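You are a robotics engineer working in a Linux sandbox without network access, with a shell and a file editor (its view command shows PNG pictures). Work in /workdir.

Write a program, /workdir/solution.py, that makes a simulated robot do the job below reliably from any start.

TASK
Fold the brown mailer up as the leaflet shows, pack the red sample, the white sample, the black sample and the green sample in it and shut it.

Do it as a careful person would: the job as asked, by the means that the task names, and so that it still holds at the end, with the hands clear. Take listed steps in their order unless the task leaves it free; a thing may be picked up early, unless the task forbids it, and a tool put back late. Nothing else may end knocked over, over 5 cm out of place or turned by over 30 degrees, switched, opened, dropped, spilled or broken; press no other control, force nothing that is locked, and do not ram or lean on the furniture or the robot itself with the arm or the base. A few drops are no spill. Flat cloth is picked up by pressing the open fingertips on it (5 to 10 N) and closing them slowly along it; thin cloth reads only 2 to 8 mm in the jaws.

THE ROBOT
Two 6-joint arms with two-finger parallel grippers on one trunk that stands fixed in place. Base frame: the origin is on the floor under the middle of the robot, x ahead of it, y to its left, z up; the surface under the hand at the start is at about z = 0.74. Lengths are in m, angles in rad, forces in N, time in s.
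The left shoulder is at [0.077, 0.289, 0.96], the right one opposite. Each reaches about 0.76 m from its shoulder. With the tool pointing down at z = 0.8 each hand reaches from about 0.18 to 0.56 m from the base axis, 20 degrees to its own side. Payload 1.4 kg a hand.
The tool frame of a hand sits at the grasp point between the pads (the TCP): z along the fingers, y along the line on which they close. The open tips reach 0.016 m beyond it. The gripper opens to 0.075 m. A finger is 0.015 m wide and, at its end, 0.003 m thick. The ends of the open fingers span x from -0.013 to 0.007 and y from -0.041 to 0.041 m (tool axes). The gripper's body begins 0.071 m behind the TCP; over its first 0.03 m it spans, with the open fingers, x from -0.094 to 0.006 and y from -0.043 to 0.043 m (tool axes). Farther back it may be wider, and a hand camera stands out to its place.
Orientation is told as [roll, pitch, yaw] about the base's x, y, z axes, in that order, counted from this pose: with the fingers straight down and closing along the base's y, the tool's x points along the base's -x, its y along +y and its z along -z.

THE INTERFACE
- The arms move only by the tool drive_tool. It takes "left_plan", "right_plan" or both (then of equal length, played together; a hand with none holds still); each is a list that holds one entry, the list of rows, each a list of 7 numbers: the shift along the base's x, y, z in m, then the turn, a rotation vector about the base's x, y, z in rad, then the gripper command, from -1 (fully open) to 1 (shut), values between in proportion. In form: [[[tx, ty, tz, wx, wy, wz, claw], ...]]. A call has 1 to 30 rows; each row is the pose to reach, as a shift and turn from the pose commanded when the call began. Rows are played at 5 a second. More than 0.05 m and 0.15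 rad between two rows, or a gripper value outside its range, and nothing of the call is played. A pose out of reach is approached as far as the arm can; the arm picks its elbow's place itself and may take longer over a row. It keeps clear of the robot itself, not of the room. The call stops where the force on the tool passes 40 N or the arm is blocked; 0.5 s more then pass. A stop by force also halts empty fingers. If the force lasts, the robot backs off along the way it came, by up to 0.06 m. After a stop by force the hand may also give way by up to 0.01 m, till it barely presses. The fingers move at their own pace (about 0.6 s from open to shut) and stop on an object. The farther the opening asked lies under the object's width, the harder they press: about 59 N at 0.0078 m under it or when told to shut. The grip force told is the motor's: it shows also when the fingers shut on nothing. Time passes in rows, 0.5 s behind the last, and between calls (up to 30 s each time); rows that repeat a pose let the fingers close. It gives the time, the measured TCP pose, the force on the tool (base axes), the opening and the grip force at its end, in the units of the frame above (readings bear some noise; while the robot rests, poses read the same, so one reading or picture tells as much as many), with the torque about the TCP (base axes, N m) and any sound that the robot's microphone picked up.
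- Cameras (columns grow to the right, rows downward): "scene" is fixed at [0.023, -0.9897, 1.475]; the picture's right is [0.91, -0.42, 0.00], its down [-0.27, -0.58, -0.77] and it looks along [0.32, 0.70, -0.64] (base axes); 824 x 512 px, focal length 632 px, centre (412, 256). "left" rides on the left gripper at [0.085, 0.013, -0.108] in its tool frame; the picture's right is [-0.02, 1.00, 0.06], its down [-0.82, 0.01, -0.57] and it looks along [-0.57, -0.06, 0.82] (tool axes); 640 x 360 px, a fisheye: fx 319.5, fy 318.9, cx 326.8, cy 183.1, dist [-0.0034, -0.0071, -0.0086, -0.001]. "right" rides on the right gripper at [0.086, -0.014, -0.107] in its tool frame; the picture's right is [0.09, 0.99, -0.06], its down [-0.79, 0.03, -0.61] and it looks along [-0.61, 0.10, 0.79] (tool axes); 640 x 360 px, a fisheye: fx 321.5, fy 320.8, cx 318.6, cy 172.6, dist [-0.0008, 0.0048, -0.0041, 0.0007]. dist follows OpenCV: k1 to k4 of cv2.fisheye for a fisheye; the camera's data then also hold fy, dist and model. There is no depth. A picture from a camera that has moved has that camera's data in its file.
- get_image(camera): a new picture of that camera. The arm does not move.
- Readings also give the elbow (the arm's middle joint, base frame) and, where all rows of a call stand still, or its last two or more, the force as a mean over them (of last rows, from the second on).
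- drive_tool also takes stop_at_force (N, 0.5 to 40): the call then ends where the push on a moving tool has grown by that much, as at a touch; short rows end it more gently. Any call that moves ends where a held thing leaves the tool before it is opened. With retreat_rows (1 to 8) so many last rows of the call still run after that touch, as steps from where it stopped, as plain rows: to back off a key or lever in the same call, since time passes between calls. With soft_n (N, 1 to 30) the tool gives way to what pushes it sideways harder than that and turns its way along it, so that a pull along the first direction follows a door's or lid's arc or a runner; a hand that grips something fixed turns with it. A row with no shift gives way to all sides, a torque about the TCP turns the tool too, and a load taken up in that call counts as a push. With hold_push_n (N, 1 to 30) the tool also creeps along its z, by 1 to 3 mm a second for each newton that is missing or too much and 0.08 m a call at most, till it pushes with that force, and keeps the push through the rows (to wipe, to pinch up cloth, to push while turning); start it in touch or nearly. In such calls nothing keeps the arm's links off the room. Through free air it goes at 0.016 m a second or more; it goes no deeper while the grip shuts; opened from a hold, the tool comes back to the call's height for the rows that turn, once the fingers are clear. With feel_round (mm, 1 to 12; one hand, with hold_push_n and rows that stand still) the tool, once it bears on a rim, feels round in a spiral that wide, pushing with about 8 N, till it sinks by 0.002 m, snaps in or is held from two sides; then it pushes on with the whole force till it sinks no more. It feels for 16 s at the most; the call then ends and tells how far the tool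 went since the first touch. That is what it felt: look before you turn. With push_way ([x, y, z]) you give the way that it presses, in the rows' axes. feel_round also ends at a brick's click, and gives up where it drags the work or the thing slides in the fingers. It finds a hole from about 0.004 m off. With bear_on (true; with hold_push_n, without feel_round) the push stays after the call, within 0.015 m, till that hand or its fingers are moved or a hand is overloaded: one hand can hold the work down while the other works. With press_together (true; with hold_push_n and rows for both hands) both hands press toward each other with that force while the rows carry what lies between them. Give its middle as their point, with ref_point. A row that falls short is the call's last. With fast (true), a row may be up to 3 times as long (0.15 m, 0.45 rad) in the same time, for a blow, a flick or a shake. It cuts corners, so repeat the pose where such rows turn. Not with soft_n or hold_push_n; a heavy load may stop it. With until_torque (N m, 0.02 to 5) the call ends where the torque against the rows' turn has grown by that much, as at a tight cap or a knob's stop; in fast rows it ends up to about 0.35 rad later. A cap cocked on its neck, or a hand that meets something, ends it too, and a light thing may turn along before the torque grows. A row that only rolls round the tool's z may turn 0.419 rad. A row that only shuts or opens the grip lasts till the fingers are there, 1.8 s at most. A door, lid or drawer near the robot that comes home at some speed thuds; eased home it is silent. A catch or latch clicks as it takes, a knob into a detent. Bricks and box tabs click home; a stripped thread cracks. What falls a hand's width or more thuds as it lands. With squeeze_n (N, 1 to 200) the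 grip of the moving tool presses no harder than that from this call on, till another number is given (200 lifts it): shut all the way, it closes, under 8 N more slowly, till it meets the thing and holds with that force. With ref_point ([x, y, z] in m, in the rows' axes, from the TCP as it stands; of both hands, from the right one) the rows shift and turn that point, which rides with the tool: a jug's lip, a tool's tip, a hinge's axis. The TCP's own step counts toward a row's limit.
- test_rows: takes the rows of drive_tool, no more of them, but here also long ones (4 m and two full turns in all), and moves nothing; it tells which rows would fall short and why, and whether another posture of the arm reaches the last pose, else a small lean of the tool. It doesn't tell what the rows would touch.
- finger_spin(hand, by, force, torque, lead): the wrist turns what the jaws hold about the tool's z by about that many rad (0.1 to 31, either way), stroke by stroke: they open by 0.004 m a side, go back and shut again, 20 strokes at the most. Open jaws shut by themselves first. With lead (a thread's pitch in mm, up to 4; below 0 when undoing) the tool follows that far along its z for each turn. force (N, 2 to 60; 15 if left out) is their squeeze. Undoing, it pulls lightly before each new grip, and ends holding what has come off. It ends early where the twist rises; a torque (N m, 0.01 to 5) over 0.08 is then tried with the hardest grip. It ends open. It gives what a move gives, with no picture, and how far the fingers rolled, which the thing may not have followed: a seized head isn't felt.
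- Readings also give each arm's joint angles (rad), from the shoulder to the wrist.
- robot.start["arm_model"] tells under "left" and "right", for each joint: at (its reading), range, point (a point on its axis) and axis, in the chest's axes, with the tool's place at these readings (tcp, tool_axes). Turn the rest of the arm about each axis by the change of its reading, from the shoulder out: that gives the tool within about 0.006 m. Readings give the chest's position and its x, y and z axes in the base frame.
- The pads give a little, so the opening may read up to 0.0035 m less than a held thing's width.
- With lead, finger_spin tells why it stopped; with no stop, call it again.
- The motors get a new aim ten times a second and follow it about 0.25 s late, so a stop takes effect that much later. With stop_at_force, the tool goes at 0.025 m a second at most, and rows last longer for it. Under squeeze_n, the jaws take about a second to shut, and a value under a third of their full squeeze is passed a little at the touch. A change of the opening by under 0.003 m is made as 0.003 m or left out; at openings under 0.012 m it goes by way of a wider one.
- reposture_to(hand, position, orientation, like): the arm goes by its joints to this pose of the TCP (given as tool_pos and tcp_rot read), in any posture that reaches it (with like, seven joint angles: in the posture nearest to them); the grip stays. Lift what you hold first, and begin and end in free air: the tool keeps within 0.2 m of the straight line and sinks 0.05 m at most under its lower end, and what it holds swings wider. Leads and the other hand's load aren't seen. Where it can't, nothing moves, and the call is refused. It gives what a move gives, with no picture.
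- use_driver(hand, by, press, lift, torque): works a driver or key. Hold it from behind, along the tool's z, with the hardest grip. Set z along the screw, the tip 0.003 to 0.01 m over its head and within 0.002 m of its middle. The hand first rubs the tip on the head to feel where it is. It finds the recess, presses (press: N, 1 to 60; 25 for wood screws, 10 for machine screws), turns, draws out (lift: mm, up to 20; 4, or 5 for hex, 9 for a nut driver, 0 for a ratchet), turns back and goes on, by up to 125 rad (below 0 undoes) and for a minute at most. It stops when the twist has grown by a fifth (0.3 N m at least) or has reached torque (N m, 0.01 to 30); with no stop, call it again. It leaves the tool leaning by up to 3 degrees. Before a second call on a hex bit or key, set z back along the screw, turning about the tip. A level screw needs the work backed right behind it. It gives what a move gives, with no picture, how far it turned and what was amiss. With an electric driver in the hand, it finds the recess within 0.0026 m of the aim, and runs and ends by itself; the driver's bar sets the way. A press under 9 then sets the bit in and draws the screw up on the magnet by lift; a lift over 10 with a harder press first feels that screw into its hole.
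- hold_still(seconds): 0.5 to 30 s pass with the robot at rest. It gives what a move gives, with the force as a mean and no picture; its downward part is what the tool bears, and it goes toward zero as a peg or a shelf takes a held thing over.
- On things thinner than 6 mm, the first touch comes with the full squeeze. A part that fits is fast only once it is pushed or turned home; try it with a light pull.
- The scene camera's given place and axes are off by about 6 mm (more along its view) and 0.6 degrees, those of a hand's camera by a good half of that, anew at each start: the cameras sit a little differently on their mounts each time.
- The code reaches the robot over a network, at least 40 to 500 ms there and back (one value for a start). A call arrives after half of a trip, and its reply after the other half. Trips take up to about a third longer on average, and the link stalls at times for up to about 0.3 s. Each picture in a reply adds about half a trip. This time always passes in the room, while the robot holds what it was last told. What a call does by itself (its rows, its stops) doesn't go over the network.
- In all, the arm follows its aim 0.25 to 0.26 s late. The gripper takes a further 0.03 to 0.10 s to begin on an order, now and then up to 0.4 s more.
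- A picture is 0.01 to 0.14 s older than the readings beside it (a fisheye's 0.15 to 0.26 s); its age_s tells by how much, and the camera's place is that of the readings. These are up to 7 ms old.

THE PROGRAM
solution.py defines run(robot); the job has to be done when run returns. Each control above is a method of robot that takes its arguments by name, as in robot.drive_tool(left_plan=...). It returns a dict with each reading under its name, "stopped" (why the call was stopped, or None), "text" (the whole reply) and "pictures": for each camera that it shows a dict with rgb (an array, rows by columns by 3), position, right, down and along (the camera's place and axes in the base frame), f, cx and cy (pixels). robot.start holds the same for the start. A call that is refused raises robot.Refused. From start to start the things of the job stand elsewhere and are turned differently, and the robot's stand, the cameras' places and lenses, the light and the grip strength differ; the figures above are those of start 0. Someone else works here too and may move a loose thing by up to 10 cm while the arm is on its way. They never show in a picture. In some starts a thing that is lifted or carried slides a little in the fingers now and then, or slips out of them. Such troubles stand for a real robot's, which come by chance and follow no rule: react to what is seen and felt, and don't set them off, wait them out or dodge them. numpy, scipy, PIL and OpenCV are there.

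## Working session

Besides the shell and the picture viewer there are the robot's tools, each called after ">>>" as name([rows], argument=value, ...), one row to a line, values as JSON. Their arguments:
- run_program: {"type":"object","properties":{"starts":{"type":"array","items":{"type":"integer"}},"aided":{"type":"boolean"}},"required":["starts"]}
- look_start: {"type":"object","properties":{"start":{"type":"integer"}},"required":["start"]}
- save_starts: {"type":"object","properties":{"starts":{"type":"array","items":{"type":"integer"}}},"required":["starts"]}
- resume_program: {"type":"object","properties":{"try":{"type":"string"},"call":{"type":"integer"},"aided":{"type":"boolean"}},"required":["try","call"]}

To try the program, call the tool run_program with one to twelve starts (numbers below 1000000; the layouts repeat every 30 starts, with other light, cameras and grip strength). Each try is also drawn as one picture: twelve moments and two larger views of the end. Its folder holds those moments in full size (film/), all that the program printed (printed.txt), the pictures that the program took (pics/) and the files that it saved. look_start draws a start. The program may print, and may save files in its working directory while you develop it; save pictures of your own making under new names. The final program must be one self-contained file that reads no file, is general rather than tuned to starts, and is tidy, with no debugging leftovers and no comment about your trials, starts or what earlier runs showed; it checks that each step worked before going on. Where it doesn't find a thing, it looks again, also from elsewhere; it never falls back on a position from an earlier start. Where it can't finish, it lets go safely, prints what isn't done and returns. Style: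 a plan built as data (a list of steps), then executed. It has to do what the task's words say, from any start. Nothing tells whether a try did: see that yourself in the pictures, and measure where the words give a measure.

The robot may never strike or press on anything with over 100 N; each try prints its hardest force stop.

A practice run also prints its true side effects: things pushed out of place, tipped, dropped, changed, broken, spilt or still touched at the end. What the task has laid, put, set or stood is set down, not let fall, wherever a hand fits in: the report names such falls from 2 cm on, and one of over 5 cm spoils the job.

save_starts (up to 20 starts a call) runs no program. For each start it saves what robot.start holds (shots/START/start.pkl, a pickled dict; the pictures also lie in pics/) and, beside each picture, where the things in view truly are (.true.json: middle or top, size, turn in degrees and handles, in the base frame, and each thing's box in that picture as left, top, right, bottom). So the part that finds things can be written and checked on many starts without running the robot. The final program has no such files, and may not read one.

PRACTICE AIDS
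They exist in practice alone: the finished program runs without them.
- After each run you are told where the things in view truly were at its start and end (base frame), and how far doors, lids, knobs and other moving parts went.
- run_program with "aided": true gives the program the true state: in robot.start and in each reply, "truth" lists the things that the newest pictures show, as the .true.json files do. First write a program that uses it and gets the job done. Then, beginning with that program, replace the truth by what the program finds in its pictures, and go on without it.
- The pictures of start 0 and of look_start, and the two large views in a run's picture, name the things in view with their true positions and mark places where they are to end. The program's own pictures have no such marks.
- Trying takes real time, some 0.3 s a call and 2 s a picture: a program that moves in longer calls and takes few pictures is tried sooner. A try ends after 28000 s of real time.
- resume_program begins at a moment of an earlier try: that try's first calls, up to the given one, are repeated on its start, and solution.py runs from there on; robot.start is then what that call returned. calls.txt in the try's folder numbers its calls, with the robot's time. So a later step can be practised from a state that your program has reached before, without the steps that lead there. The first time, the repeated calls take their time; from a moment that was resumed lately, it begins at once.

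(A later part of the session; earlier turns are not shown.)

>>> run_program(starts=[64,63,83,43,44,45,46,50,55,30,31,36], aided=true)

```text
start 64: the program ran to its end; ended at 934 s after 453 calls; force stops 0; side effects: none; picture: runs/085_start64/film.png
truly, at the start (base frame, m): brown mailer middle [0.285, 0.036, 0.732], turned -86.0 degrees; red sample middle [0.247, -0.27, 0.739], turned -11.0 degrees; brown mailer inside top [0.289, 0.037, 0.733], turned -86.0 degrees; white sample middle [0.402, -0.172, 0.739], turned -16.0 degrees; black sample middle [0.559, 0.238, 0.739], turned -161.0 degrees; green sample middle [0.372, 0.416, 0.739], turned -46.0 degrees; brown mailer left back ear middle [0.371, 0.171, 0.732], turned to 0.0 degrees (shut 90.0, open 0.0); brown mailer right outer wall middle [0.293, -0.098, 0.732], turned to 0.0 degrees (shut 90.0, open 0.0); brown mailer right wall top middle [0.295, -0.133, 0.732], turned to 0.0 degrees (shut 90.0, open 0.0); brown mailer right back ear middle [0.387, -0.086, 0.732], turned to 0.0 degrees (shut 90.0, open 0.0); brown mailer left outer wall middle [0.276, 0.171, 0.732], turned to 0.0 degrees (shut 90.0, open 0.0); brown mailer left wall top middle [0.274, 0.206, 0.732], turned to 0.0 degrees (shut 90.0, open 0.0); brown mailer right inner wall middle [0.297, -0.167, 0.732], turned to 0.0 degrees (shut 90.0, open 0.0); brown mailer left inner wall middle [0.272, 0.24, 0.732], turned to 0.0 degrees (shut 90.0, open 0.0); brown mailer left lid wing middle [0.468, 0.164, 0.732], turned to 0.0 degrees (shut 90.0, open 0.0); brown mailer right front ear middle [0.199, -0.098, 0.732], turned to -0.0 degrees (shut 90.0, open 0.0)
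truly, at the end (base frame, m): brown mailer left wall top middle [0.383, 0.094, 0.795], turned to 91.8 degrees (shut 90.0, open 0.0); brown mailer right wall top middle [0.386, -0.106, 0.795], turned to 92.2 degrees (shut 90.0, open 0.0); brown mailer left lid wing middle [0.383, 0.085, 0.769], turned to 92.1 degrees (shut 90.0, open 0.0); brown mailer right lid wing middle [0.385, -0.097, 0.769], turned to 92.1 degrees (shut 90.0, open 0.0); brown mailer left outer wall middle [0.383, 0.098, 0.764], turned to 89.6 degrees (shut 90.0, open 0.0); brown mailer right outer wall middle [0.386, -0.109, 0.764], turned to 89.6 degrees (shut 90.0, open 0.0); brown mailer left inner wall middle [0.383, 0.091, 0.764], turned to 87.5 degrees (shut 90.0, open 0.0); brown mailer right inner wall middle [0.386, -0.102, 0.764], turned to 87.1 degrees (shut 90.0, open 0.0); brown mailer lid middle [0.385, -0.006, 0.793], turned to 90.9 degrees (shut 90.0, open 0.0); brown mailer front wall middle [0.32, -0.007, 0.763], turned to 89.2 degrees (shut 90.0, open 0.0); brown mailer tuck flap middle [0.323, -0.007, 0.762], turned to 88.7 degrees (shut 90.0, open 0.0); brown mailer back wall middle [0.448, -0.005, 0.764], turned to 91.2 degrees (shut 90.0, open 0.0); leaflet middle [0.643, -0.319, 0.863], turned -85.0 degrees
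truly, parts that move: brown mailer left back ear turns from 90 (shut) to 0 (open) degrees: 0 at the start, 0 to 90.5 on the way, 89.6 at the end; brown mailer right outer wall turns from 90 (shut) to 0 (open) degrees: 0 at the start, 0 to 90.4 on the way, 89.6 at the end; brown mailer right wall top turns from 90 (shut) to 0 (open) degrees: 0 at the start, -0.1 to 97.8 on the way, 92.2 at the end; brown mailer right back ear turns from 90 (shut) to 0 (open) degrees: 0 at the start, 0 to 90.4 on the way, 89.6 at the end; brown mailer left outer wall turns from 90 (shut) to 0 (open) degrees: 0 at the start, 0 to 90.4 on the way, 89.6 at the end; brown mailer left wall top turns from 90 (shut) to 0 (open) degrees: 0 at the start, 0 to 98.8 on the way, 91.8 at the end; brown mailer right inner wall turns from 90 (shut) to 0 (open) degrees: 0 at the start, 0 to 110.4 on the way, 87.1 at the end; brown mailer left inner wall turns from 90 (shut) to 0 (open) degrees: 0 at the start, 0 to 108.1 on the way, 87.5 at the end
move samples out of the way: the white sample is not where it was seen
pack the red sample: the red sample is not where it was seen
pack the green sample: the green sample is not in the fingers
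The mailer is folded, packed and shut.

start 63: the program ran to its end; ended at 660 s after 329 calls; force stops 0; side effects: none; picture: runs/085_start63/film.png
truly, at the start (base frame, m): brown mailer middle [0.397, -0.002, 0.733], turned -102.0 degrees; red sample middle [0.539, -0.301, 0.74], turned -39.0 degrees; brown mailer inside top [0.401, -0.002, 0.734], turned -102.0 degrees; white sample middle [0.499, 0.277, 0.74], turned -39.0 degrees; black sample middle [0.399, 0.39, 0.74], turned -125.0 degrees; green sample middle [0.45, -0.414, 0.74], turned 31.0 degrees; white spirit bottle middle [0.367, -0.601, 0.855], turned 37.0 degrees; brown mailer left front ear middle [0.333, 0.144, 0.733], turned to -0.0 degrees (shut 90.0, open 0.0); brown mailer front wall middle [0.304, 0.019, 0.733], turned to 0.0 degrees (shut 90.0, open 0.0); brown mailer left outer wall middle [0.426, 0.13, 0.733], turned to 0.0 degrees (shut 90.0, open 0.0); brown mailer left wall top middle [0.434, 0.164, 0.733], turned to 0.0 degrees (shut 90.0, open 0.0); brown mailer left inner wall middle [0.441, 0.198, 0.733], turned to 0.0 degrees (shut 90.0, open 0.0); brown mailer left back ear middle [0.517, 0.104, 0.733], turned to 0.0 degrees (shut 90.0, open 0.0); brown mailer back wall middle [0.491, -0.022, 0.733], turned to -0.0 degrees (shut 90.0, open 0.0); brown mailer right front ear middle [0.278, -0.107, 0.733], turned to -0.0 degrees (shut 90.0, open 0.0); brown mailer right outer wall middle [0.369, -0.134, 0.733], turned to 0.0 degrees (shut 90.0, open 0.0)
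truly, at the end (base frame, m): brown mailer right wall top middle [0.387, -0.092, 0.796], turned to 93.5 degrees (shut 90.0, open 0.0); brown mailer left wall top middle [0.382, 0.109, 0.796], turned to 93.5 degrees (shut 90.0, open 0.0); brown mailer right lid wing middle [0.387, -0.083, 0.77], turned to 91.4 degrees (shut 90.0, open 0.0); brown mailer left lid wing middle [0.383, 0.1, 0.77], turned to 91.5 degrees (shut 90.0, open 0.0); brown mailer right outer wall middle [0.387, -0.095, 0.765], turned to 89.6 degrees (shut 90.0, open 0.0); brown mailer left outer wall middle [0.382, 0.112, 0.765], turned to 89.6 degrees (shut 90.0, open 0.0); brown mailer right inner wall middle [0.387, -0.088, 0.765], turned to 85.8 degrees (shut 90.0, open 0.0); brown mailer left inner wall middle [0.382, 0.105, 0.765], turned to 85.8 degrees (shut 90.0, open 0.0); brown mailer lid middle [0.385, 0.009, 0.794], turned to 91.0 degrees (shut 90.0, open 0.0); brown mailer front wall middle [0.32, 0.007, 0.764], turned to 89.2 degrees (shut 90.0, open 0.0); brown mailer tuck flap middle [0.323, 0.007, 0.763], turned to 88.6 degrees (shut 90.0, open 0.0); brown mailer back wall middle [0.448, 0.01, 0.765], turned to 91.1 degrees (shut 90.0, open 0.0)
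truly, parts that move: brown mailer left front ear turns from 90 (shut) to 0 (open) degrees: -0 at the start, -0 to 95.4 on the way, 89.6 at the end; brown mailer front wall turns from 90 (shut) to 0 (open) degrees: 0 at the start, 0 to 92.1 on the way, 89.2 at the end; brown mailer left outer wall turns from 90 (shut) to 0 (open) degrees: 0 at the start, 0 to 90.4 on the way, 89.6 at the end; brown mailer left wall top turns from 90 (shut) to 0 (open) degrees: 0 at the start, 0 to 98.9 on the way, 93.5 at the end; brown mailer left inner wall turns from 90 (shut) to 0 (open) degrees: 0 at the start, 0 to 110.9 on the way, 85.8 at the end; brown mailer left back ear turns from 90 (shut) to 0 (open) degrees: 0 at the start, 0 to 90.3 on the way, 89.6 at the end; brown mailer back wall turns from 90 (shut) to 0 (open) degrees: -0 at the start, -0 to 91.2 on the way, 91.1 at the end; brown mailer right front ear turns from 90 (shut) to 0 (open) degrees: -0 at the start, -0 to 91 on the way, 89.6 at the end
pack the red sample: the red sample is not in the fingers
The mailer is folded, packed and shut.

start 83: the program ran to its end; ended at 483 s after 237 calls; force stops 0; side effects: none; picture: runs/085_start83/film.png
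truly, at the start (base frame, m): brown mailer middle [0.413, -0.149, 0.733], turned -95.0 degrees; red sample middle [0.235, -0.424, 0.74], turned -61.0 degrees; brown mailer inside top [0.417, -0.15, 0.734], turned -95.0 degrees; white sample middle [0.422, 0.15, 0.74], turned -126.0 degrees; black sample middle [0.365, -0.461, 0.74], turned 137.0 degrees; green sample middle [0.397, 0.32, 0.74], turned -171.0 degrees; white spirit bottle middle [0.477, 0.5, 0.854], turned 163.0 degrees; brown mailer right front ear middle [0.309, -0.27, 0.733], turned to -0.0 degrees (shut 90.0, open 0.0); brown mailer right wall top middle [0.4, -0.319, 0.733], turned to 0.0 degrees (shut 90.0, open 0.0); brown mailer right inner wall middle [0.397, -0.353, 0.733], turned to 0.0 degrees (shut 90.0, open 0.0); brown mailer right outer wall middle [0.403, -0.284, 0.733], turned to 0.0 degrees (shut 90.0, open 0.0); brown mailer right back ear middle [0.497, -0.285, 0.733], turned to 0.0 degrees (shut 90.0, open 0.0); brown mailer front wall middle [0.318, -0.142, 0.733], turned to 0.0 degrees (shut 90.0, open 0.0); brown mailer back wall middle [0.509, -0.157, 0.733], turned to -0.0 degrees (shut 90.0, open 0.0); brown mailer right lid wing middle [0.594, -0.28, 0.733], turned to 0.0 degrees (shut 90.0, open 0.0); leaflet middle [0.602, -0.528, 0.864], turned -100.0 degrees
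truly, at the end (base frame, m): brown mailer middle [0.391, 0.02, 0.733], turned -92.0 degrees; red sample middle [0.235, -0.424, 0.74], turned -61.0 degrees; brown mailer inside top [0.395, 0.019, 0.734], turned -92.0 degrees; white sample middle [0.431, 0.282, 0.74], turned -180.0 degrees; black sample middle [0.365, -0.461, 0.74], turned 137.0 degrees; green sample middle [0.494, 0.344, 0.74], turned -170.0 degrees; brown mailer left wall top middle [0.394, 0.12, 0.796], turned to 81.1 degrees (shut 90.0, open 0.0); brown mailer left lid wing middle [0.46, 0.133, 0.859], turned to 0.0 degrees (shut 90.0, open 0.0); brown mailer left outer wall middle [0.394, 0.123, 0.764], turned to 89.6 degrees (shut 90.0, open 0.0); brown mailer right lid wing middle [0.452, -0.098, 0.859], turned to 0.0 degrees (shut 90.0, open 0.0); brown mailer left inner wall middle [0.394, 0.116, 0.766], turned to 98.2 degrees (shut 90.0, open 0.0); brown mailer right wall top middle [0.387, -0.081, 0.796], turned to 93.5 degrees (shut 90.0, open 0.0); brown mailer right outer wall middle [0.387, -0.084, 0.764], turned to 89.6 degrees (shut 90.0, open 0.0); brown mailer right inner wall middle [0.387, -0.077, 0.764], turned to 85.8 degrees (shut 90.0, open 0.0); brown mailer front wall middle [0.327, 0.022, 0.764], turned to 89.9 degrees (shut 90.0, open 0.0); brown mailer tuck flap middle [0.456, 0.017, 0.948], turned to 0.0 degrees (shut 90.0, open 0.0)
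truly, parts that move: brown mailer right front ear turns from 90 (shut) to 0 (open) degrees: -0 at the start, -0 to 90.9 on the way, 89.6 at the end; brown mailer right wall top turns from 90 (shut) to 0 (open) degrees: 0 at the start, 0 to 99.1 on the way, 93.5 at the end; brown mailer right inner wall turns from 90 (shut) to 0 (open) degrees: 0 at the start, 0 to 110.1 on the way, 85.8 at the end; brown mailer right outer wall turns from 90 (shut) to 0 (open) degrees: 0 at the start, 0 to 90.4 on the way, 89.6 at the end; brown mailer right back ear turns from 90 (shut) to 0 (open) degrees: 0 at the start, 0 to 90.6 on the way, 89.5 at the end; brown mailer front wall turns from 90 (shut) to 0 (open) degrees: 0 at the start, 0 to 92 on the way, 89.9 at the end; brown mailer back wall turns from 90 (shut) to 0 (open) degrees: -0 at the start, -0 to 89.3 on the way, 89.3 at the end; brown mailer right lid wing turns from 90 (shut) to 0 (open) degrees: 0 at the start, 0 to 0 on the way, 0 at the end
fold the left front ear: it does not look done
fold the left back ear: it does not look done
lock the left side: it does not look done
lock the left side: the left side has sprung back half rolled
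lock the left side: the left side has sprung back half rolled
lock the left side: the left side has sprung back half rolled
Not done: lock the left side; press the left side square; set the box straight f

start 43: the program ran to its end; ended at 745 s after 376 calls; force stops 0; side effects: none; picture: runs/085_start43/film.png
truly, at the start (base frame, m): brown mailer middle [0.447, -0.005, 0.736], turned -65.0 degrees; red sample middle [0.551, 0.313, 0.744], turned -170.0 degrees; brown mailer inside top [0.451, -0.003, 0.738], turned -65.0 degrees; white sample middle [0.372, 0.326, 0.744], turned 93.0 degrees; black sample middle [0.528, -0.313, 0.744], turned 147.0 degrees; green sample middle [0.433, -0.364, 0.744], turned 55.0 degrees; brown mailer left wall top middle [0.377, 0.15, 0.736], turned to 0.0 degrees (shut 90.0, open 0.0); brown mailer left inner wall middle [0.363, 0.181, 0.736], turned to 0.0 degrees (shut 90.0, open 0.0); brown mailer left outer wall middle [0.391, 0.118, 0.736], turned to 0.0 degrees (shut 90.0, open 0.0); brown mailer left front ear middle [0.308, 0.073, 0.736], turned to -0.0 degrees (shut 90.0, open 0.0); brown mailer left back ear middle [0.48, 0.152, 0.736], turned to 0.0 degrees (shut 90.0, open 0.0); brown mailer right front ear middle [0.415, -0.161, 0.736], turned to -0.0 degrees (shut 90.0, open 0.0); brown mailer front wall middle [0.361, -0.044, 0.736], turned to 0.0 degrees (shut 90.0, open 0.0); brown mailer back wall middle [0.534, 0.035, 0.736], turned to -0.0 degrees (shut 90.0, open 0.0); brown mailer left lid wing middle [0.573, 0.18, 0.736], turned to 0.0 degrees (shut 90.0, open 0.0); brown mailer right outer wall middle [0.503, -0.127, 0.736], turned to 0.0 degrees (shut 90.0, open 0.0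)
truly, at the end (base frame, m): brown mailer right wall top middle [0.382, -0.102, 0.799], turned to 92.4 degrees (shut 90.0, open 0.0); brown mailer left wall top middle [0.389, 0.099, 0.799], turned to 91.9 degrees (shut 90.0, open 0.0); brown mailer right lid wing middle [0.382, -0.093, 0.774], turned to 91.3 degrees (shut 90.0, open 0.0); brown mailer left lid wing middle [0.389, 0.09, 0.774], turned to 91.3 degrees (shut 90.0, open 0.0); brown mailer right outer wall middle [0.382, -0.105, 0.768], turned to 89.6 degrees (shut 90.0, open 0.0); brown mailer left outer wall middle [0.389, 0.102, 0.768], turned to 89.6 degrees (shut 90.0, open 0.0); brown mailer right inner wall middle [0.382, -0.098, 0.768], turned to 87.0 degrees (shut 90.0, open 0.0); brown mailer left inner wall middle [0.389, 0.095, 0.768], turned to 87.5 degrees (shut 90.0, open 0.0); brown mailer lid middle [0.386, -0.001, 0.797], turned to 90.9 degrees (shut 90.0, open 0.0); brown mailer front wall middle [0.321, 0.001, 0.768], turned to 89.2 degrees (shut 90.0, open 0.0); brown mailer tuck flap middle [0.324, 0.001, 0.767], turned to 88.7 degrees (shut 90.0, open 0.0); brown mailer back wall middle [0.449, -0.004, 0.768], turned to 91.2 degrees (shut 90.0, open 0.0); white spirit bottle middle [0.354, 0.516, 0.858], turned 0.0 degrees
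truly, parts that move: brown mailer left wall top turns from 90 (shut) to 0 (open) degrees: 0 at the start, 0 to 98.9 on the way, 91.9 at the end; brown mailer left inner wall turns from 90 (shut) to 0 (open) degrees: 0 at the start, 0 to 111.3 on the way, 87.5 at the end; brown mailer left outer wall turns from 90 (shut) to 0 (open) degrees: 0 at the start, 0 to 90.4 on the way, 89.6 at the end; brown mailer left front ear turns from 90 (shut) to 0 (open) degrees: -0 at the start, -0 to 98.5 on the way, 89.6 at the end; brown mailer left back ear turns from 90 (shut) to 0 (open) degrees: 0 at the start, 0 to 90.7 on the way, 89.6 at the end; brown mailer right front ear turns from 90 (shut) to 0 (open) degrees: -0 at the start, -0 to 90.3 on the way, 89.6 at the end; brown mailer front wall turns from 90 (shut) to 0 (open) degrees: 0 at the start, 0 to 90.6 on the way, 89.2 at the end; brown mailer back wall turns from 90 (shut) to 0 (open) degrees: -0 at the start, -0 to 91.2 on the way, 91.2 at the end
stand the walls up and lock the right side: the front wall does not co
pack the white sample: the white sample is not where it was seen
The mailer is folded, packed and shut.

start 44: the program ran to its end; ended at 843 s after 410 calls; force stops 1, the hardest at 40 N; side effects: none; picture: runs/085_start44/film.png
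truly, at the start (base frame, m): brown mailer middle [0.29, 0.071, 0.739], turned -95.0 degrees; red sample middle [0.384, 0.421, 0.746], turned -54.0 degrees; brown mailer inside top [0.294, 0.071, 0.74], turned -95.0 degrees; white sample middle [0.257, -0.21, 0.746], turned -96.0 degrees; black sample middle [0.365, -0.186, 0.746], turned -16.0 degrees; green sample middle [0.433, 0.299, 0.746], turned -67.0 degrees; brown mailer right back ear middle [0.372, -0.066, 0.739], turned to 0.0 degrees (shut 90.0, open 0.0); brown mailer left outer wall middle [0.302, 0.206, 0.739], turned to 0.0 degrees (shut 90.0, open 0.0); brown mailer left wall top middle [0.305, 0.24, 0.739], turned to 0.0 degrees (shut 90.0, open 0.0); brown mailer right outer wall middle [0.277, -0.063, 0.739], turned to 0.0 degrees (shut 90.0, open 0.0); brown mailer right wall top middle [0.274, -0.098, 0.739], turned to 0.0 degrees (shut 90.0, open 0.0); brown mailer left inner wall middle [0.308, 0.275, 0.739], turned to 0.0 degrees (shut 90.0, open 0.0); brown mailer right inner wall middle [0.271, -0.132, 0.739], turned to 0.0 degrees (shut 90.0, open 0.0); brown mailer left back ear middle [0.395, 0.191, 0.739], turned to 0.0 degrees (shut 90.0, open 0.0); brown mailer left front ear middle [0.208, 0.208, 0.739], turned to -0.0 degrees (shut 90.0, open 0.0); brown mailer right lid wing middle [0.469, -0.061, 0.739], turned to 0.0 degrees (shut 90.0, open 0.0)
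truly, at the end (base frame, m): brown mailer middle [0.438, -0.063, 0.739], turned -144.0 degrees; red sample middle [0.498, -0.069, 0.749], turned 36.0 degrees; brown mailer inside top [0.44, -0.067, 0.74], turned -144.0 degrees; white sample middle [0.431, -0.118, 0.749], turned -144.0 degrees; black sample middle [0.402, -0.086, 0.749], turned 36.0 degrees; green sample middle [0.474, -0.033, 0.749], turned 36.0 degrees; brown mailer right lid wing middle [0.381, -0.156, 0.866], turned to 69.8 degrees (shut 90.0, open 0.0); brown mailer right wall top middle [0.356, -0.122, 0.802], turned to 92.5 degrees (shut 90.0, open 0.0); brown mailer right outer wall middle [0.354, -0.124, 0.771], turned to 89.6 degrees (shut 90.0, open 0.0); brown mailer right inner wall middle [0.359, -0.12, 0.771], turned to 86.8 degrees (shut 90.0, open 0.0); brown mailer tuck flap middle [0.463, -0.098, 0.945], turned to 49.6 degrees (shut 90.0, open 0.0); brown mailer lid middle [0.475, -0.115, 0.864], turned to 0.2 degrees (shut 90.0, open 0.0); brown mailer back wall middle [0.475, -0.115, 0.771], turned to 89.8 degrees (shut 90.0, open 0.0); brown mailer front wall middle [0.4, -0.011, 0.77], turned to 89.9 degrees (shut 90.0, open 0.0); leaflet middle [0.591, -0.381, 0.87], turned -96.0 degrees; brown mailer left front ear middle [0.498, 0.024, 0.769], turned to 89.6 degrees (shut 90.0, open 0.0)
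truly, parts that move: brown mailer right back ear turns from 90 (shut) to 0 (open) degrees: 0 at the start, 0 to 90.3 on the way, 89.6 at the end; brown mailer left outer wall turns from 90 (shut) to 0 (open) degrees: 0 at the start, 0 to 90.4 on the way, 89.6 at the end; brown mailer left wall top turns from 90 (shut) to 0 (open) degrees: 0 at the start, 0 to 99.1 on the way, 92.7 at the end; brown mailer right outer wall turns from 90 (shut) to 0 (open) degrees: 0 at the start, 0 to 90.4 on the way, 89.6 at the end; brown mailer right wall top turns from 90 (shut) to 0 (open) degrees: 0 at the start, -0.1 to 99.1 on the way, 92.5 at the end; brown mailer left inner wall turns from 90 (shut) to 0 (open) degrees: 0 at the start, 0 to 110.6 on the way, 86.7 at the end; brown mailer right inner wall turns from 90 (shut) to 0 (open) degrees: 0 at the start, 0 to 110.2 on the way, 86.8 at the end; brown mailer left back ear turns from 90 (shut) to 0 (open) degrees: 0 at the start, 0 to 90.6 on the way, 89.6 at the end
move samples out of the way: the white sample is not where it was seen
lock the left side: a pose was out of reach
fold the wings and the flap: a pose was out of reach
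fold the wings and the flap: the lid is not in the fingers
fold the wings and the flap: the lid is not in the fingers
fold the wings and the flap: the lid is not in the fingers
Not done: fold the wings and the flap; shut the lid

start 45: the program ran to its end; ended at 609 s after 264 calls; force stops 0; side effects: none; picture: runs/085_start45/film.png
truly, at the start (base frame, m): brown mailer middle [0.282, -0.006, 0.75], turned -98.0 degrees; red sample middle [0.395, -0.234, 0.757], turned 172.0 degrees; brown mailer inside top [0.286, -0.006, 0.751], turned -98.0 degrees; white sample middle [0.403, -0.384, 0.757], turned -145.0 degrees; black sample middle [0.498, 0.257, 0.757], turned -149.0 degrees; green sample middle [0.252, 0.331, 0.757], turned 80.0 degrees; brown mailer left wall top middle [0.305, 0.163, 0.75], turned to 0.0 degrees (shut 90.0, open 0.0); brown mailer left outer wall middle [0.301, 0.128, 0.75], turned to 0.0 degrees (shut 90.0, open 0.0); brown mailer left inner wall middle [0.31, 0.197, 0.75], turned to 0.0 degrees (shut 90.0, open 0.0); wood stain tin middle [0.318, -0.578, 0.807], turned 54.0 degrees; brown mailer left back ear middle [0.393, 0.109, 0.75], turned to 0.0 degrees (shut 90.0, open 0.0); brown mailer left front ear middle [0.206, 0.134, 0.75], turned to -0.0 degrees (shut 90.0, open 0.0); brown mailer back wall middle [0.377, -0.019, 0.75], turned to -0.0 degrees (shut 90.0, open 0.0); brown mailer front wall middle [0.188, 0.007, 0.75], turned to 0.0 degrees (shut 90.0, open 0.0); brown mailer left lid wing middle [0.487, 0.083, 0.75], turned to 0.0 degrees (shut 90.0, open 0.0); brown mailer lid middle [0.47, -0.031, 0.75], turned to -0.0 degrees (shut 90.0, open 0.0)
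truly, at the end (base frame, m): brown mailer middle [0.394, 0.002, 0.75], turned -96.0 degrees; red sample middle [0.282, -0.372, 0.757], turned 91.0 degrees; brown mailer inside top [0.398, 0.001, 0.751], turned -96.0 degrees; white sample middle [0.403, -0.384, 0.757], turned -145.0 degrees; black sample middle [0.498, 0.257, 0.757], turned -149.0 degrees; green sample middle [0.252, 0.331, 0.757], turned 80.0 degrees; brown mailer right inner wall middle [0.375, -0.189, 0.778], turned to 8.0 degrees (shut 90.0, open 0.0); brown mailer left front ear middle [0.346, 0.112, 0.791], turned to 79.6 degrees (shut 90.0, open 0.0); brown mailer right front ear middle [0.326, -0.092, 0.791], turned to 89.6 degrees (shut 90.0, open 0.0); brown mailer right wall top middle [0.378, -0.166, 0.752], turned to 41.4 degrees (shut 90.0, open 0.0); brown mailer left inner wall middle [0.414, 0.202, 0.764], turned to 5.6 degrees (shut 90.0, open 0.0); brown mailer right outer wall middle [0.381, -0.133, 0.75], turned to 0.0 degrees (shut 90.0, open 0.0); brown mailer left wall top middle [0.411, 0.171, 0.751], turned to 17.4 degrees (shut 90.0, open 0.0); brown mailer left outer wall middle [0.408, 0.136, 0.75], turned to 0.1 degrees (shut 90.0, open 0.0); glue bottle middle [0.274, 0.528, 0.836], turned 30.0 degrees; brown mailer right back ear middle [0.448, -0.104, 0.791], turned to 89.6 degrees (shut 90.0, open 0.0)
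truly, parts that move: brown mailer left wall top turns from 90 (shut) to 0 (open) degrees: 0 at the start, 0 to 41.7 on the way, 17.4 at the end; brown mailer left outer wall turns from 90 (shut) to 0 (open) degrees: 0 at the start, 0 to 3.2 on the way, 0.1 at the end; brown mailer left inner wall turns from 90 (shut) to 0 (open) degrees: 0 at the start, 0 to 20.7 on the way, 5.6 at the end; brown mailer left back ear turns from 90 (shut) to 0 (open) degrees: 0 at the start, 0 to 90.3 on the way, 78.9 at the end; brown mailer left front ear turns from 90 (shut) to 0 (open) degrees: -0 at the start, -0 to 101.1 on the way, 79.6 at the end; brown mailer back wall turns from 90 (shut) to 0 (open) degrees: -0 at the start, -0 to 92.1 on the way, 46.4 at the end; brown mailer front wall turns from 90 (shut) to 0 (open) degrees: 0 at the start, 0 to 92.1 on the way, 53.5 at the end; brown mailer left lid wing turns from 90 (shut) to 0 (open) degrees: 0 at the start, -1.8 to 0 on the way, -1.2 at the end
stand the walls up and lock the right side: the front wall has sprung 
stand the walls up and lock the right side: the tabs of the right side
stand the walls up and lock the right side: the tabs of the right side
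stand the walls up and lock the right side: the tabs of the right side
Not done: stand the walls up and lock the right side; lock the left side; press

start 46: the program ran to its end; ended at 998 s after 461 calls; force stops 1, the hardest at 40 N; side effects: none; picture: runs/085_start46/film.png
truly, at the start (base frame, m): brown mailer middle [0.371, 0.135, 0.747], turned -84.0 degrees; red sample middle [0.418, 0.43, 0.754], turned 26.0 degrees; brown mailer inside top [0.375, 0.135, 0.748], turned -84.0 degrees; white sample middle [0.504, -0.138, 0.754], turned -66.0 degrees; black sample middle [0.584, 0.415, 0.754], turned -100.0 degrees; green sample middle [0.38, -0.239, 0.754], turned 178.0 degrees; brown mailer left outer wall middle [0.357, 0.269, 0.747], turned to 0.0 degrees (shut 90.0, open 0.0); brown mailer right front ear middle [0.291, -0.003, 0.747], turned to -0.0 degrees (shut 90.0, open 0.0); brown mailer left front ear middle [0.264, 0.253, 0.747], turned to -0.0 degrees (shut 90.0, open 0.0); brown mailer left wall top middle [0.353, 0.304, 0.747], turned to 0.0 degrees (shut 90.0, open 0.0); brown mailer front wall middle [0.276, 0.125, 0.747], turned to 0.0 degrees (shut 90.0, open 0.0); brown mailer left inner wall middle [0.35, 0.338, 0.747], turned to 0.0 degrees (shut 90.0, open 0.0); brown mailer right outer wall middle [0.385, 0.001, 0.747], turned to 0.0 degrees (shut 90.0, open 0.0); brown mailer right wall top middle [0.389, -0.034, 0.747], turned to 0.0 degrees (shut 90.0, open 0.0); brown mailer left back ear middle [0.451, 0.273, 0.747], turned to 0.0 degrees (shut 90.0, open 0.0); brown mailer right inner wall middle [0.393, -0.068, 0.747], turned to 0.0 degrees (shut 90.0, open 0.0)
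truly, at the end (base frame, m): brown mailer left wall top middle [0.388, 0.112, 0.81], turned to 92.2 degrees (shut 90.0, open 0.0); brown mailer right wall top middle [0.379, -0.088, 0.81], turned to 93.6 degrees (shut 90.0, open 0.0); brown mailer left lid wing middle [0.388, 0.103, 0.784], turned to 92.2 degrees (shut 90.0, open 0.0); brown mailer left outer wall middle [0.388, 0.116, 0.779], turned to 89.6 degrees (shut 90.0, open 0.0); brown mailer left inner wall middle [0.388, 0.108, 0.779], turned to 87.1 degrees (shut 90.0, open 0.0); brown mailer right lid wing middle [0.38, -0.079, 0.784], turned to 91.9 degrees (shut 90.0, open 0.0); brown mailer right outer wall middle [0.379, -0.091, 0.779], turned to 89.6 degrees (shut 90.0, open 0.0); brown mailer right inner wall middle [0.379, -0.084, 0.778], turned to 85.8 degrees (shut 90.0, open 0.0); brown mailer lid middle [0.384, 0.012, 0.808], turned to 90.9 degrees (shut 90.0, open 0.0); brown mailer front wall middle [0.319, 0.015, 0.778], turned to 89.2 degrees (shut 90.0, open 0.0); brown mailer tuck flap middle [0.322, 0.015, 0.777], turned to 88.7 degrees (shut 90.0, open 0.0); brown mailer back wall middle [0.447, 0.009, 0.779], turned to 91.2 degrees (shut 90.0, open 0.0); glue bottle middle [0.383, -0.425, 0.833], turned -26.0 degrees; white spirit bottle middle [0.546, -0.373, 0.869], turned 167.0 degrees
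truly, parts that move: brown mailer left outer wall turns from 90 (shut) to 0 (open) degrees: 0 at the start, 0 to 90.4 on the way, 89.6 at the end; brown mailer right front ear turns from 90 (shut) to 0 (open) degrees: -0 at the start, -0 to 90.9 on the way, 89.6 at the end; brown mailer left front ear turns from 90 (shut) to 0 (open) degrees: -0 at the start, -0 to 104.1 on the way, 89.6 at the end; brown mailer left wall top turns from 90 (shut) to 0 (open) degrees: 0 at the start, 0 to 98.7 on the way, 92.2 at the end; brown mailer front wall turns from 90 (shut) to 0 (open) degrees: 0 at the start, 0 to 90.6 on the way, 89.2 at the end; brown mailer left inner wall turns from 90 (shut) to 0 (open) degrees: 0 at the start, 0 to 109.4 on the way, 87.1 at the end; brown mailer right outer wall turns from 90 (shut) to 0 (open) degrees: 0 at the start, 0 to 90.4 on the way, 89.6 at the end; brown mailer right wall top turns from 90 (shut) to 0 (open) degrees: 0 at the start, -0.2 to 99.1 on the way, 93.6 at the end
move samples out of the way: the green sample is not in the fingers
stand the walls up and lock the right side: the front wall does not co
pack the green sample: the green sample is not in the fingers
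pack the green sample: the green sample is not in the fingers
The mailer is folded, packed and shut.

start 50: the program ran to its end; ended at 839 s after 403 calls; force stops 1, the hardest at 40 N; side effects: none; picture: runs/085_start50/film.png
truly, at the start (base frame, m): brown mailer middle [0.36, -0.091, 0.732], turned -94.0 degrees; red sample middle [0.654, 0.041, 0.739], turned 7.0 degrees; brown mailer inside top [0.364, -0.091, 0.733], turned -94.0 degrees; white sample middle [0.482, -0.351, 0.739], turned -74.0 degrees; black sample middle [0.443, -0.503, 0.739], turned 165.0 degrees; green sample middle [0.548, 0.253, 0.739], turned -143.0 degrees; white spirit bottle middle [0.371, -0.669, 0.853], turned -7.0 degrees; brown mailer right inner wall middle [0.347, -0.295, 0.732], turned to 0.0 degrees (shut 90.0, open 0.0); brown mailer right wall top middle [0.349, -0.261, 0.732], turned to 0.0 degrees (shut 90.0, open 0.0); brown mailer right front ear middle [0.258, -0.214, 0.732], turned to -0.0 degrees (shut 90.0, open 0.0); brown mailer right outer wall middle [0.352, -0.226, 0.732], turned to 0.0 degrees (shut 90.0, open 0.0); brown mailer left inner wall middle [0.373, 0.113, 0.732], turned to 0.0 degrees (shut 90.0, open 0.0); brown mailer left wall top middle [0.371, 0.078, 0.732], turned to 0.0 degrees (shut 90.0, open 0.0); brown mailer right back ear middle [0.446, -0.225, 0.732], turned to 0.0 degrees (shut 90.0, open 0.0)
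truly, at the end (base frame, m): brown mailer left wall top middle [0.384, 0.099, 0.795], turned to 91.0 degrees (shut 90.0, open 0.0); brown mailer right wall top middle [0.385, -0.102, 0.794], turned to 93.6 degrees (shut 90.0, open 0.0); brown mailer left lid wing middle [0.384, 0.09, 0.769], turned to 91.7 degrees (shut 90.0, open 0.0); brown mailer right lid wing middle [0.385, -0.093, 0.769], turned to 91.8 degrees (shut 90.0, open 0.0); brown mailer left outer wall middle [0.384, 0.102, 0.763], turned to 89.6 degrees (shut 90.0, open 0.0); brown mailer right outer wall middle [0.385, -0.105, 0.763], turned to 89.6 degrees (shut 90.0, open 0.0); brown mailer left inner wall middle [0.384, 0.095, 0.763], turned to 88.3 degrees (shut 90.0, open 0.0); brown mailer right inner wall middle [0.385, -0.098, 0.763], turned to 85.7 degrees (shut 90.0, open 0.0); brown mailer lid middle [0.385, -0.001, 0.792], turned to 90.9 degrees (shut 90.0, open 0.0); brown mailer front wall middle [0.32, -0.002, 0.763], turned to 89.2 degrees (shut 90.0, open 0.0); brown mailer tuck flap middle [0.323, -0.002, 0.762], turned to 88.7 degrees (shut 90.0, open 0.0); brown mailer back wall middle [0.448, -0.001, 0.763], turned to 91.2 degrees (shut 90.0, open 0.0)
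truly, parts that move: brown mailer right inner wall turns from 90 (shut) to 0 (open) degrees: 0 at the start, 0 to 111.4 on the way, 85.7 at the end; brown mailer right wall top turns from 90 (shut) to 0 (open) degrees: 0 at the start, 0 to 98.6 on the way, 93.6 at the end; brown mailer right front ear turns from 90 (shut) to 0 (open) degrees: -0 at the start, -0 to 90.6 on the way, 89.6 at the end; brown mailer right outer wall turns from 90 (shut) to 0 (open) degrees: 0 at the start, 0 to 90.4 on the way, 89.6 at the end; brown mailer left inner wall turns from 90 (shut) to 0 (open) degrees: 0 at the start, 0 to 110.1 on the way, 88.3 at the end; brown mailer left wall top turns from 90 (shut) to 0 (open) degrees: 0 at the start, -0.1 to 99 on the way, 91 at the end; brown mailer right back ear turns from 90 (shut) to 0 (open) degrees: 0 at the start, 0 to 90.4 on the way, 89.6 at the end; brown mailer front wall turns from 90 (shut) to 0 (open) degrees: 0 at the start, 0 to 92.1 on the way, 89.2 at the end
pack the red sample: the red sample is not in the fingers
pack the white sample: the white sample is not in the fingers
The mailer is folded, packed and shut.

start 55: the program ran to its end; ended at 766 s after 386 calls; force stops 0; side effects: none; picture: runs/085_start55/film.png
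truly, at the start (base frame, m): brown mailer middle [0.404, 0.026, 0.739], turned -59.0 degrees; red sample middle [0.368, -0.314, 0.747], turned -40.0 degrees; brown mailer inside top [0.407, 0.028, 0.741], turned -59.0 degrees; white sample middle [0.414, 0.47, 0.747], turned -147.0 degrees; black sample middle [0.499, 0.373, 0.747], turned -89.0 degrees; green sample middle [0.516, -0.257, 0.747], turned 64.0 degrees; brown mailer left inner wall middle [0.297, 0.201, 0.739], turned to 0.0 degrees (shut 90.0, open 0.0); brown mailer left wall top middle [0.315, 0.171, 0.739], turned to 0.0 degrees (shut 90.0, open 0.0); brown mailer left outer wall middle [0.333, 0.142, 0.739], turned to 0.0 degrees (shut 90.0, open 0.0); brown mailer front wall middle [0.322, -0.023, 0.739], turned to 0.0 degrees (shut 90.0, open 0.0); brown mailer left front ear middle [0.256, 0.087, 0.739], turned to -0.0 degrees (shut 90.0, open 0.0); brown mailer left back ear middle [0.417, 0.185, 0.739], turned to 0.0 degrees (shut 90.0, open 0.0); brown mailer right front ear middle [0.39, -0.133, 0.739], turned to -0.0 degrees (shut 90.0, open 0.0); brown mailer right outer wall middle [0.474, -0.089, 0.739], turned to 0.0 degrees (shut 90.0, open 0.0); brown mailer left lid wing middle [0.506, 0.224, 0.739], turned to 0.0 degrees (shut 90.0, open 0.0); brown mailer back wall middle [0.485, 0.076, 0.739], turned to -0.0 degrees (shut 90.0, open 0.0)
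truly, at the end (base frame, m): brown mailer right wall top middle [0.382, -0.1, 0.802], turned to 93.2 degrees (shut 90.0, open 0.0); brown mailer left wall top middle [0.383, 0.1, 0.802], turned to 91.0 degrees (shut 90.0, open 0.0); brown mailer right lid wing middle [0.382, -0.092, 0.777], turned to 91.3 degrees (shut 90.0, open 0.0); brown mailer left lid wing middle [0.383, 0.091, 0.777], turned to 91.5 degrees (shut 90.0, open 0.0); brown mailer right outer wall middle [0.382, -0.104, 0.771], turned to 89.6 degrees (shut 90.0, open 0.0); brown mailer left outer wall middle [0.383, 0.103, 0.771], turned to 89.6 degrees (shut 90.0, open 0.0); brown mailer right inner wall middle [0.382, -0.097, 0.771], turned to 86.1 degrees (shut 90.0, open 0.0); brown mailer left inner wall middle [0.383, 0.096, 0.771], turned to 88.4 degrees (shut 90.0, open 0.0); brown mailer lid middle [0.383, 0.0, 0.8], turned to 91.0 degrees (shut 90.0, open 0.0); brown mailer front wall middle [0.318, 0.0, 0.771], turned to 89.2 degrees (shut 90.0, open 0.0); brown mailer tuck flap middle [0.321, 0.0, 0.77], turned to 88.6 degrees (shut 90.0, open 0.0); brown mailer back wall middle [0.446, -0.001, 0.771], turned to 91.2 degrees (shut 90.0, open 0.0); glue bottle middle [0.34, -0.52, 0.825], turned -147.0 degrees
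truly, parts that move: brown mailer left inner wall turns from 90 (shut) to 0 (open) degrees: 0 at the start, 0 to 109.6 on the way, 88.4 at the end; brown mailer left wall top turns from 90 (shut) to 0 (open) degrees: 0 at the start, 0 to 99 on the way, 91 at the end; brown mailer left outer wall turns from 90 (shut) to 0 (open) degrees: 0 at the start, 0 to 90.3 on the way, 89.6 at the end; brown mailer front wall turns from 90 (shut) to 0 (open) degrees: 0 at the start, 0 to 90.4 on the way, 89.2 at the end; brown mailer left front ear turns from 90 (shut) to 0 (open) degrees: -0 at the start, -0 to 95.6 on the way, 89.6 at the end; brown mailer left back ear turns from 90 (shut) to 0 (open) degrees: 0 at the start, 0 to 90.3 on the way, 89.6 at the end; brown mailer right front ear turns from 90 (shut) to 0 (open) degrees: -0 at the start, -0 to 90.9 on the way, 89.6 at the end; brown mailer right outer wall turns from 90 (shut) to 0 (open) degrees: 0 at the start, 0 to 90.4 on the way, 89.6 at the end
pack the white sample: the white sample is not in the fingers
The mailer is folded, packed and shut.

start 30: the program ran to its end; ended at 784 s after 377 calls; force stops 0; side effects: none; picture: runs/085_start30/film.png
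truly, at the start (base frame, m): brown mailer middle [0.319, -0.069, 0.741], turned -80.0 degrees; red sample middle [0.303, 0.297, 0.748], turned 163.0 degrees; brown mailer inside top [0.323, -0.068, 0.742], turned -80.0 degrees; white sample middle [0.22, -0.31, 0.748], turned 16.0 degrees; black sample middle [0.499, 0.313, 0.748], turned -75.0 degrees; green sample middle [0.36, -0.48, 0.748], turned -32.0 degrees; brown mailer right wall top middle [0.347, -0.237, 0.741], turned to 0.0 degrees (shut 90.0, open 0.0); brown mailer left outer wall middle [0.296, 0.064, 0.741], turned to 0.0 degrees (shut 90.0, open 0.0); brown mailer left wall top middle [0.29, 0.098, 0.741], turned to 0.0 degrees (shut 90.0, open 0.0); brown mailer right outer wall middle [0.341, -0.202, 0.741], turned to 0.0 degrees (shut 90.0, open 0.0); brown mailer right inner wall middle [0.353, -0.27, 0.741], turned to 0.0 degrees (shut 90.0, open 0.0); brown mailer left inner wall middle [0.285, 0.132, 0.741], turned to 0.0 degrees (shut 90.0, open 0.0); brown mailer left back ear middle [0.39, 0.074, 0.741], turned to 0.0 degrees (shut 90.0, open 0.0); brown mailer right front ear middle [0.247, -0.212, 0.741], turned to -0.0 degrees (shut 90.0, open 0.0); brown mailer left front ear middle [0.204, 0.042, 0.741], turned to -0.0 degrees (shut 90.0, open 0.0); brown mailer right back ear middle [0.433, -0.18, 0.741], turned to 0.0 degrees (shut 90.0, open 0.0)
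truly, at the end (base frame, m): brown mailer left wall top middle [0.38, 0.106, 0.804], turned to 92.1 degrees (shut 90.0, open 0.0); brown mailer right wall top middle [0.378, -0.094, 0.804], turned to 93.1 degrees (shut 90.0, open 0.0); brown mailer left lid wing middle [0.379, 0.098, 0.778], turned to 91.7 degrees (shut 90.0, open 0.0); brown mailer right lid wing middle [0.377, -0.085, 0.778], turned to 91.5 degrees (shut 90.0, open 0.0); brown mailer left outer wall middle [0.38, 0.11, 0.773], turned to 89.6 degrees (shut 90.0, open 0.0); brown mailer right outer wall middle [0.378, -0.097, 0.773], turned to 89.6 degrees (shut 90.0, open 0.0); brown mailer left inner wall middle [0.38, 0.103, 0.773], turned to 87.2 degrees (shut 90.0, open 0.0); brown mailer right inner wall middle [0.378, -0.09, 0.773], turned to 86.3 degrees (shut 90.0, open 0.0); brown mailer lid middle [0.379, 0.006, 0.802], turned to 90.9 degrees (shut 90.0, open 0.0); brown mailer front wall middle [0.314, 0.007, 0.772], turned to 89.2 degrees (shut 90.0, open 0.0); brown mailer tuck flap middle [0.317, 0.007, 0.771], turned to 88.7 degrees (shut 90.0, open 0.0); brown mailer back wall middle [0.442, 0.006, 0.773], turned to 91.2 degrees (shut 90.0, open 0.0); glue bottle middle [0.429, 0.478, 0.827], turned 98.0 degrees
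truly, parts that move: brown mailer right wall top turns from 90 (shut) to 0 (open) degrees: 0 at the start, 0 to 98.8 on the way, 93.1 at the end; brown mailer left outer wall turns from 90 (shut) to 0 (open) degrees: 0 at the start, 0 to 90.4 on the way, 89.6 at the end; brown mailer left wall top turns from 90 (shut) to 0 (open) degrees: 0 at the start, 0 to 98.9 on the way, 92.1 at the end; brown mailer right outer wall turns from 90 (shut) to 0 (open) degrees: 0 at the start, 0 to 90.4 on the way, 89.6 at the end; brown mailer right inner wall turns from 90 (shut) to 0 (open) degrees: 0 at the start, 0 to 110.9 on the way, 86.3 at the end; brown mailer left inner wall turns from 90 (shut) to 0 (open) degrees: 0 at the start, 0 to 109.3 on the way, 87.2 at the end; brown mailer left back ear turns from 90 (shut) to 0 (open) degrees: 0 at the start, 0 to 90.5 on the way, 89.6 at the end; brown mailer right front ear turns from 90 (shut) to 0 (open) degrees: -0 at the start, -0 to 90.9 on the way, 89.6 at the end
pack the white sample: the white sample is not where it was seen
pack the white sample: the white sample is not where it was seen
pack the white sample: the white sample is not where it was seen
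The mailer is folded, packed and shut.

start 31: the program ran to its end; ended at 806 s after 395 calls; force stops 0; side effects: none; picture: runs/085_start31/film.png
truly, at the start (base frame, m): brown mailer middle [0.304, 0.044, 0.739], turned -83.0 degrees; red sample middle [0.472, -0.157, 0.746], turned 152.0 degrees; brown mailer inside top [0.308, 0.044, 0.74], turned -83.0 degrees; white sample middle [0.412, -0.257, 0.746], turned 75.0 degrees; black sample middle [0.478, 0.32, 0.746], turned 55.0 degrees; green sample middle [0.326, 0.365, 0.746], turned -145.0 degrees; brown mailer right front ear middle [0.225, -0.095, 0.739], turned to -0.0 degrees (shut 90.0, open 0.0); brown mailer right outer wall middle [0.32, -0.09, 0.739], turned to 0.0 degrees (shut 90.0, open 0.0); brown mailer left inner wall middle [0.28, 0.246, 0.739], turned to 0.0 degrees (shut 90.0, open 0.0); brown mailer left wall top middle [0.284, 0.212, 0.739], turned to 0.0 degrees (shut 90.0, open 0.0); brown mailer right wall top middle [0.324, -0.125, 0.739], turned to 0.0 degrees (shut 90.0, open 0.0); brown mailer front wall middle [0.209, 0.033, 0.739], turned to 0.0 degrees (shut 90.0, open 0.0); brown mailer left back ear middle [0.383, 0.182, 0.739], turned to 0.0 degrees (shut 90.0, open 0.0); brown mailer left outer wall middle [0.288, 0.178, 0.739], turned to 0.0 degrees (shut 90.0, open 0.0); brown mailer right inner wall middle [0.328, -0.159, 0.739], turned to 0.0 degrees (shut 90.0, open 0.0); brown mailer right back ear middle [0.412, -0.073, 0.739], turned to 0.0 degrees (shut 90.0, open 0.0)
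truly, at the end (base frame, m): brown mailer left wall top middle [0.383, 0.098, 0.802], turned to 92.0 degrees (shut 90.0, open 0.0); brown mailer right wall top middle [0.386, -0.102, 0.802], turned to 91.8 degrees (shut 90.0, open 0.0); brown mailer left lid wing middle [0.383, 0.09, 0.776], turned to 91.5 degrees (shut 90.0, open 0.0); brown mailer right lid wing middle [0.386, -0.093, 0.776], turned to 91.2 degrees (shut 90.0, open 0.0); brown mailer left outer wall middle [0.383, 0.102, 0.77], turned to 89.6 degrees (shut 90.0, open 0.0); brown mailer left inner wall middle [0.383, 0.095, 0.77], turned to 87.3 degrees (shut 90.0, open 0.0); brown mailer right outer wall middle [0.386, -0.105, 0.77], turned to 89.6 degrees (shut 90.0, open 0.0); brown mailer right inner wall middle [0.386, -0.098, 0.77], turned to 87.6 degrees (shut 90.0, open 0.0); brown mailer lid middle [0.385, -0.002, 0.799], turned to 91.0 degrees (shut 90.0, open 0.0); brown mailer front wall middle [0.32, -0.003, 0.77], turned to 89.2 degrees (shut 90.0, open 0.0); brown mailer tuck flap middle [0.323, -0.002, 0.769], turned to 88.6 degrees (shut 90.0, open 0.0); brown mailer back wall middle [0.448, -0.001, 0.77], turned to 91.1 degrees (shut 90.0, open 0.0); leaflet middle [0.681, -0.316, 0.87], turned -88.0 degrees; white spirit bottle middle [0.462, -0.54, 0.86], turned -41.0 degrees
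truly, parts that move: brown mailer right front ear turns from 90 (shut) to 0 (open) degrees: -0 at the start, -0 to 91 on the way, 89.6 at the end; brown mailer right outer wall turns from 90 (shut) to 0 (open) degrees: 0 at the start, 0 to 90.4 on the way, 89.6 at the end; brown mailer left inner wall turns from 90 (shut) to 0 (open) degrees: 0 at the start, 0 to 107.4 on the way, 87.3 at the end; brown mailer left wall top turns from 90 (shut) to 0 (open) degrees: 0 at the start, 0 to 99 on the way, 92 at the end; brown mailer right wall top turns from 90 (shut) to 0 (open) degrees: 0 at the start, -0.1 to 99.1 on the way, 91.8 at the end; brown mailer front wall turns from 90 (shut) to 0 (open) degrees: 0 at the start, 0 to 91.8 on the way, 89.2 at the end; brown mailer left back ear turns from 90 (shut) to 0 (open) degrees: 0 at the start, 0 to 90.6 on the way, 89.6 at the end; brown mailer left outer wall turns from 90 (shut) to 0 (open) degrees: 0 at the start, 0 to 90.4 on the way, 89.6 at the end
pack the green sample: the green sample is not in the fingers
The mailer is folded, packed and shut.

start 36: the program ran to its end; ended at 426 s after 203 calls; force stops 0; side effects: none; picture: runs/085_start36/film.png
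truly, at the start (base frame, m): brown mailer middle [0.343, -0.075, 0.74], turned -100.0 degrees; red sample middle [0.365, -0.45, 0.747], turned -106.0 degrees; brown mailer inside top [0.347, -0.075, 0.741], turned -100.0 degrees; white sample middle [0.547, 0.08, 0.747], turned -42.0 degrees; black sample middle [0.444, -0.386, 0.747], turned 100.0 degrees; green sample middle [0.435, 0.243, 0.747], turned -175.0 degrees; brown mailer left front ear middle [0.272, 0.068, 0.74], turned to -0.0 degrees (shut 90.0, open 0.0); brown mailer right wall top middle [0.314, -0.242, 0.74], turned to 0.0 degrees (shut 90.0, open 0.0); brown mailer right outer wall middle [0.32, -0.208, 0.74], turned to 0.0 degrees (shut 90.0, open 0.0); brown mailer right inner wall middle [0.308, -0.276, 0.74], turned to 0.0 degrees (shut 90.0, open 0.0); brown mailer left outer wall middle [0.366, 0.058, 0.74], turned to 0.0 degrees (shut 90.0, open 0.0); brown mailer right back ear middle [0.414, -0.217, 0.74], turned to 0.0 degrees (shut 90.0, open 0.0); brown mailer right front ear middle [0.228, -0.185, 0.74], turned to -0.0 degrees (shut 90.0, open 0.0); brown mailer left wall top middle [0.372, 0.093, 0.74], turned to 0.0 degrees (shut 90.0, open 0.0); brown mailer front wall middle [0.249, -0.058, 0.74], turned to 0.0 degrees (shut 90.0, open 0.0); brown mailer left inner wall middle [0.378, 0.127, 0.74], turned to 0.0 degrees (shut 90.0, open 0.0)
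truly, at the end (base frame, m): brown mailer middle [0.385, -0.002, 0.74], turned -91.0 degrees; red sample middle [0.365, -0.45, 0.747], turned -106.0 degrees; brown mailer inside top [0.389, -0.002, 0.741], turned -91.0 degrees; white sample middle [0.413, 0.387, 0.747], turned -42.0 degrees; black sample middle [0.444, -0.386, 0.747], turned 100.0 degrees; green sample middle [0.493, 0.313, 0.747], turned -175.0 degrees; brown mailer right wall top middle [0.382, -0.148, 0.79], turned to 48.5 degrees (shut 90.0, open 0.0); brown mailer right inner wall middle [0.383, -0.12, 0.807], turned to 57.2 degrees (shut 90.0, open 0.0); brown mailer left inner wall middle [0.388, 0.2, 0.754], turned to 6.7 degrees (shut 90.0, open 0.0); brown mailer right front ear middle [0.324, -0.101, 0.781], turned to 89.2 degrees (shut 90.0, open 0.0); brown mailer left front ear middle [0.328, 0.1, 0.781], turned to 89.1 degrees (shut 90.0, open 0.0); brown mailer left wall top middle [0.388, 0.168, 0.741], turned to 16.3 degrees (shut 90.0, open 0.0); brown mailer right outer wall middle [0.383, -0.127, 0.763], turned to 47.2 degrees (shut 90.0, open 0.0); brown mailer left outer wall middle [0.387, 0.133, 0.74], turned to 0.1 degrees (shut 90.0, open 0.0); brown mailer right back ear middle [0.446, -0.103, 0.781], turned to 89.2 degrees (shut 90.0, open 0.0); brown mailer left back ear middle [0.449, 0.099, 0.781], turned to 86.1 degrees (shut 90.0, open 0.0)
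truly, parts that move: brown mailer left front ear turns from 90 (shut) to 0 (open) degrees: -0 at the start, -0 to 96.7 on the way, 89.1 at the end; brown mailer right wall top turns from 90 (shut) to 0 (open) degrees: 0 at the start, 0 to 98.3 on the way, 48.5 at the end; brown mailer right outer wall turns from 90 (shut) to 0 (open) degrees: 0 at the start, 0 to 90.1 on the way, 47.2 at the end; brown mailer right inner wall turns from 90 (shut) to 0 (open) degrees: 0 at the start, 0 to 111 on the way, 57.2 at the end; brown mailer left outer wall turns from 90 (shut) to 0 (open) degrees: 0 at the start, 0 to 0.2 on the way, 0.1 at the end; brown mailer right back ear turns from 90 (shut) to 0 (open) degrees: 0 at the start, 0 to 90.4 on the way, 89.2 at the end; brown mailer right front ear turns from 90 (shut) to 0 (open) degrees: -0 at the start, -0 to 90.6 on the way, 89.2 at the end; brown mailer left wall top turns from 90 (shut) to 0 (open) degrees: 0 at the start, 0 to 40.2 on the way, 16.3 at the end
stand the walls up and lock the right side: the tabs of the right side
stand the walls up and lock the right side: the right side has sprung 
stand the walls up and lock the right side: the right side has sprung 
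stand the walls up and lock the right side: the right side has sprung 
Not done: stand the walls up and lock the right side; lock the left side; press
```

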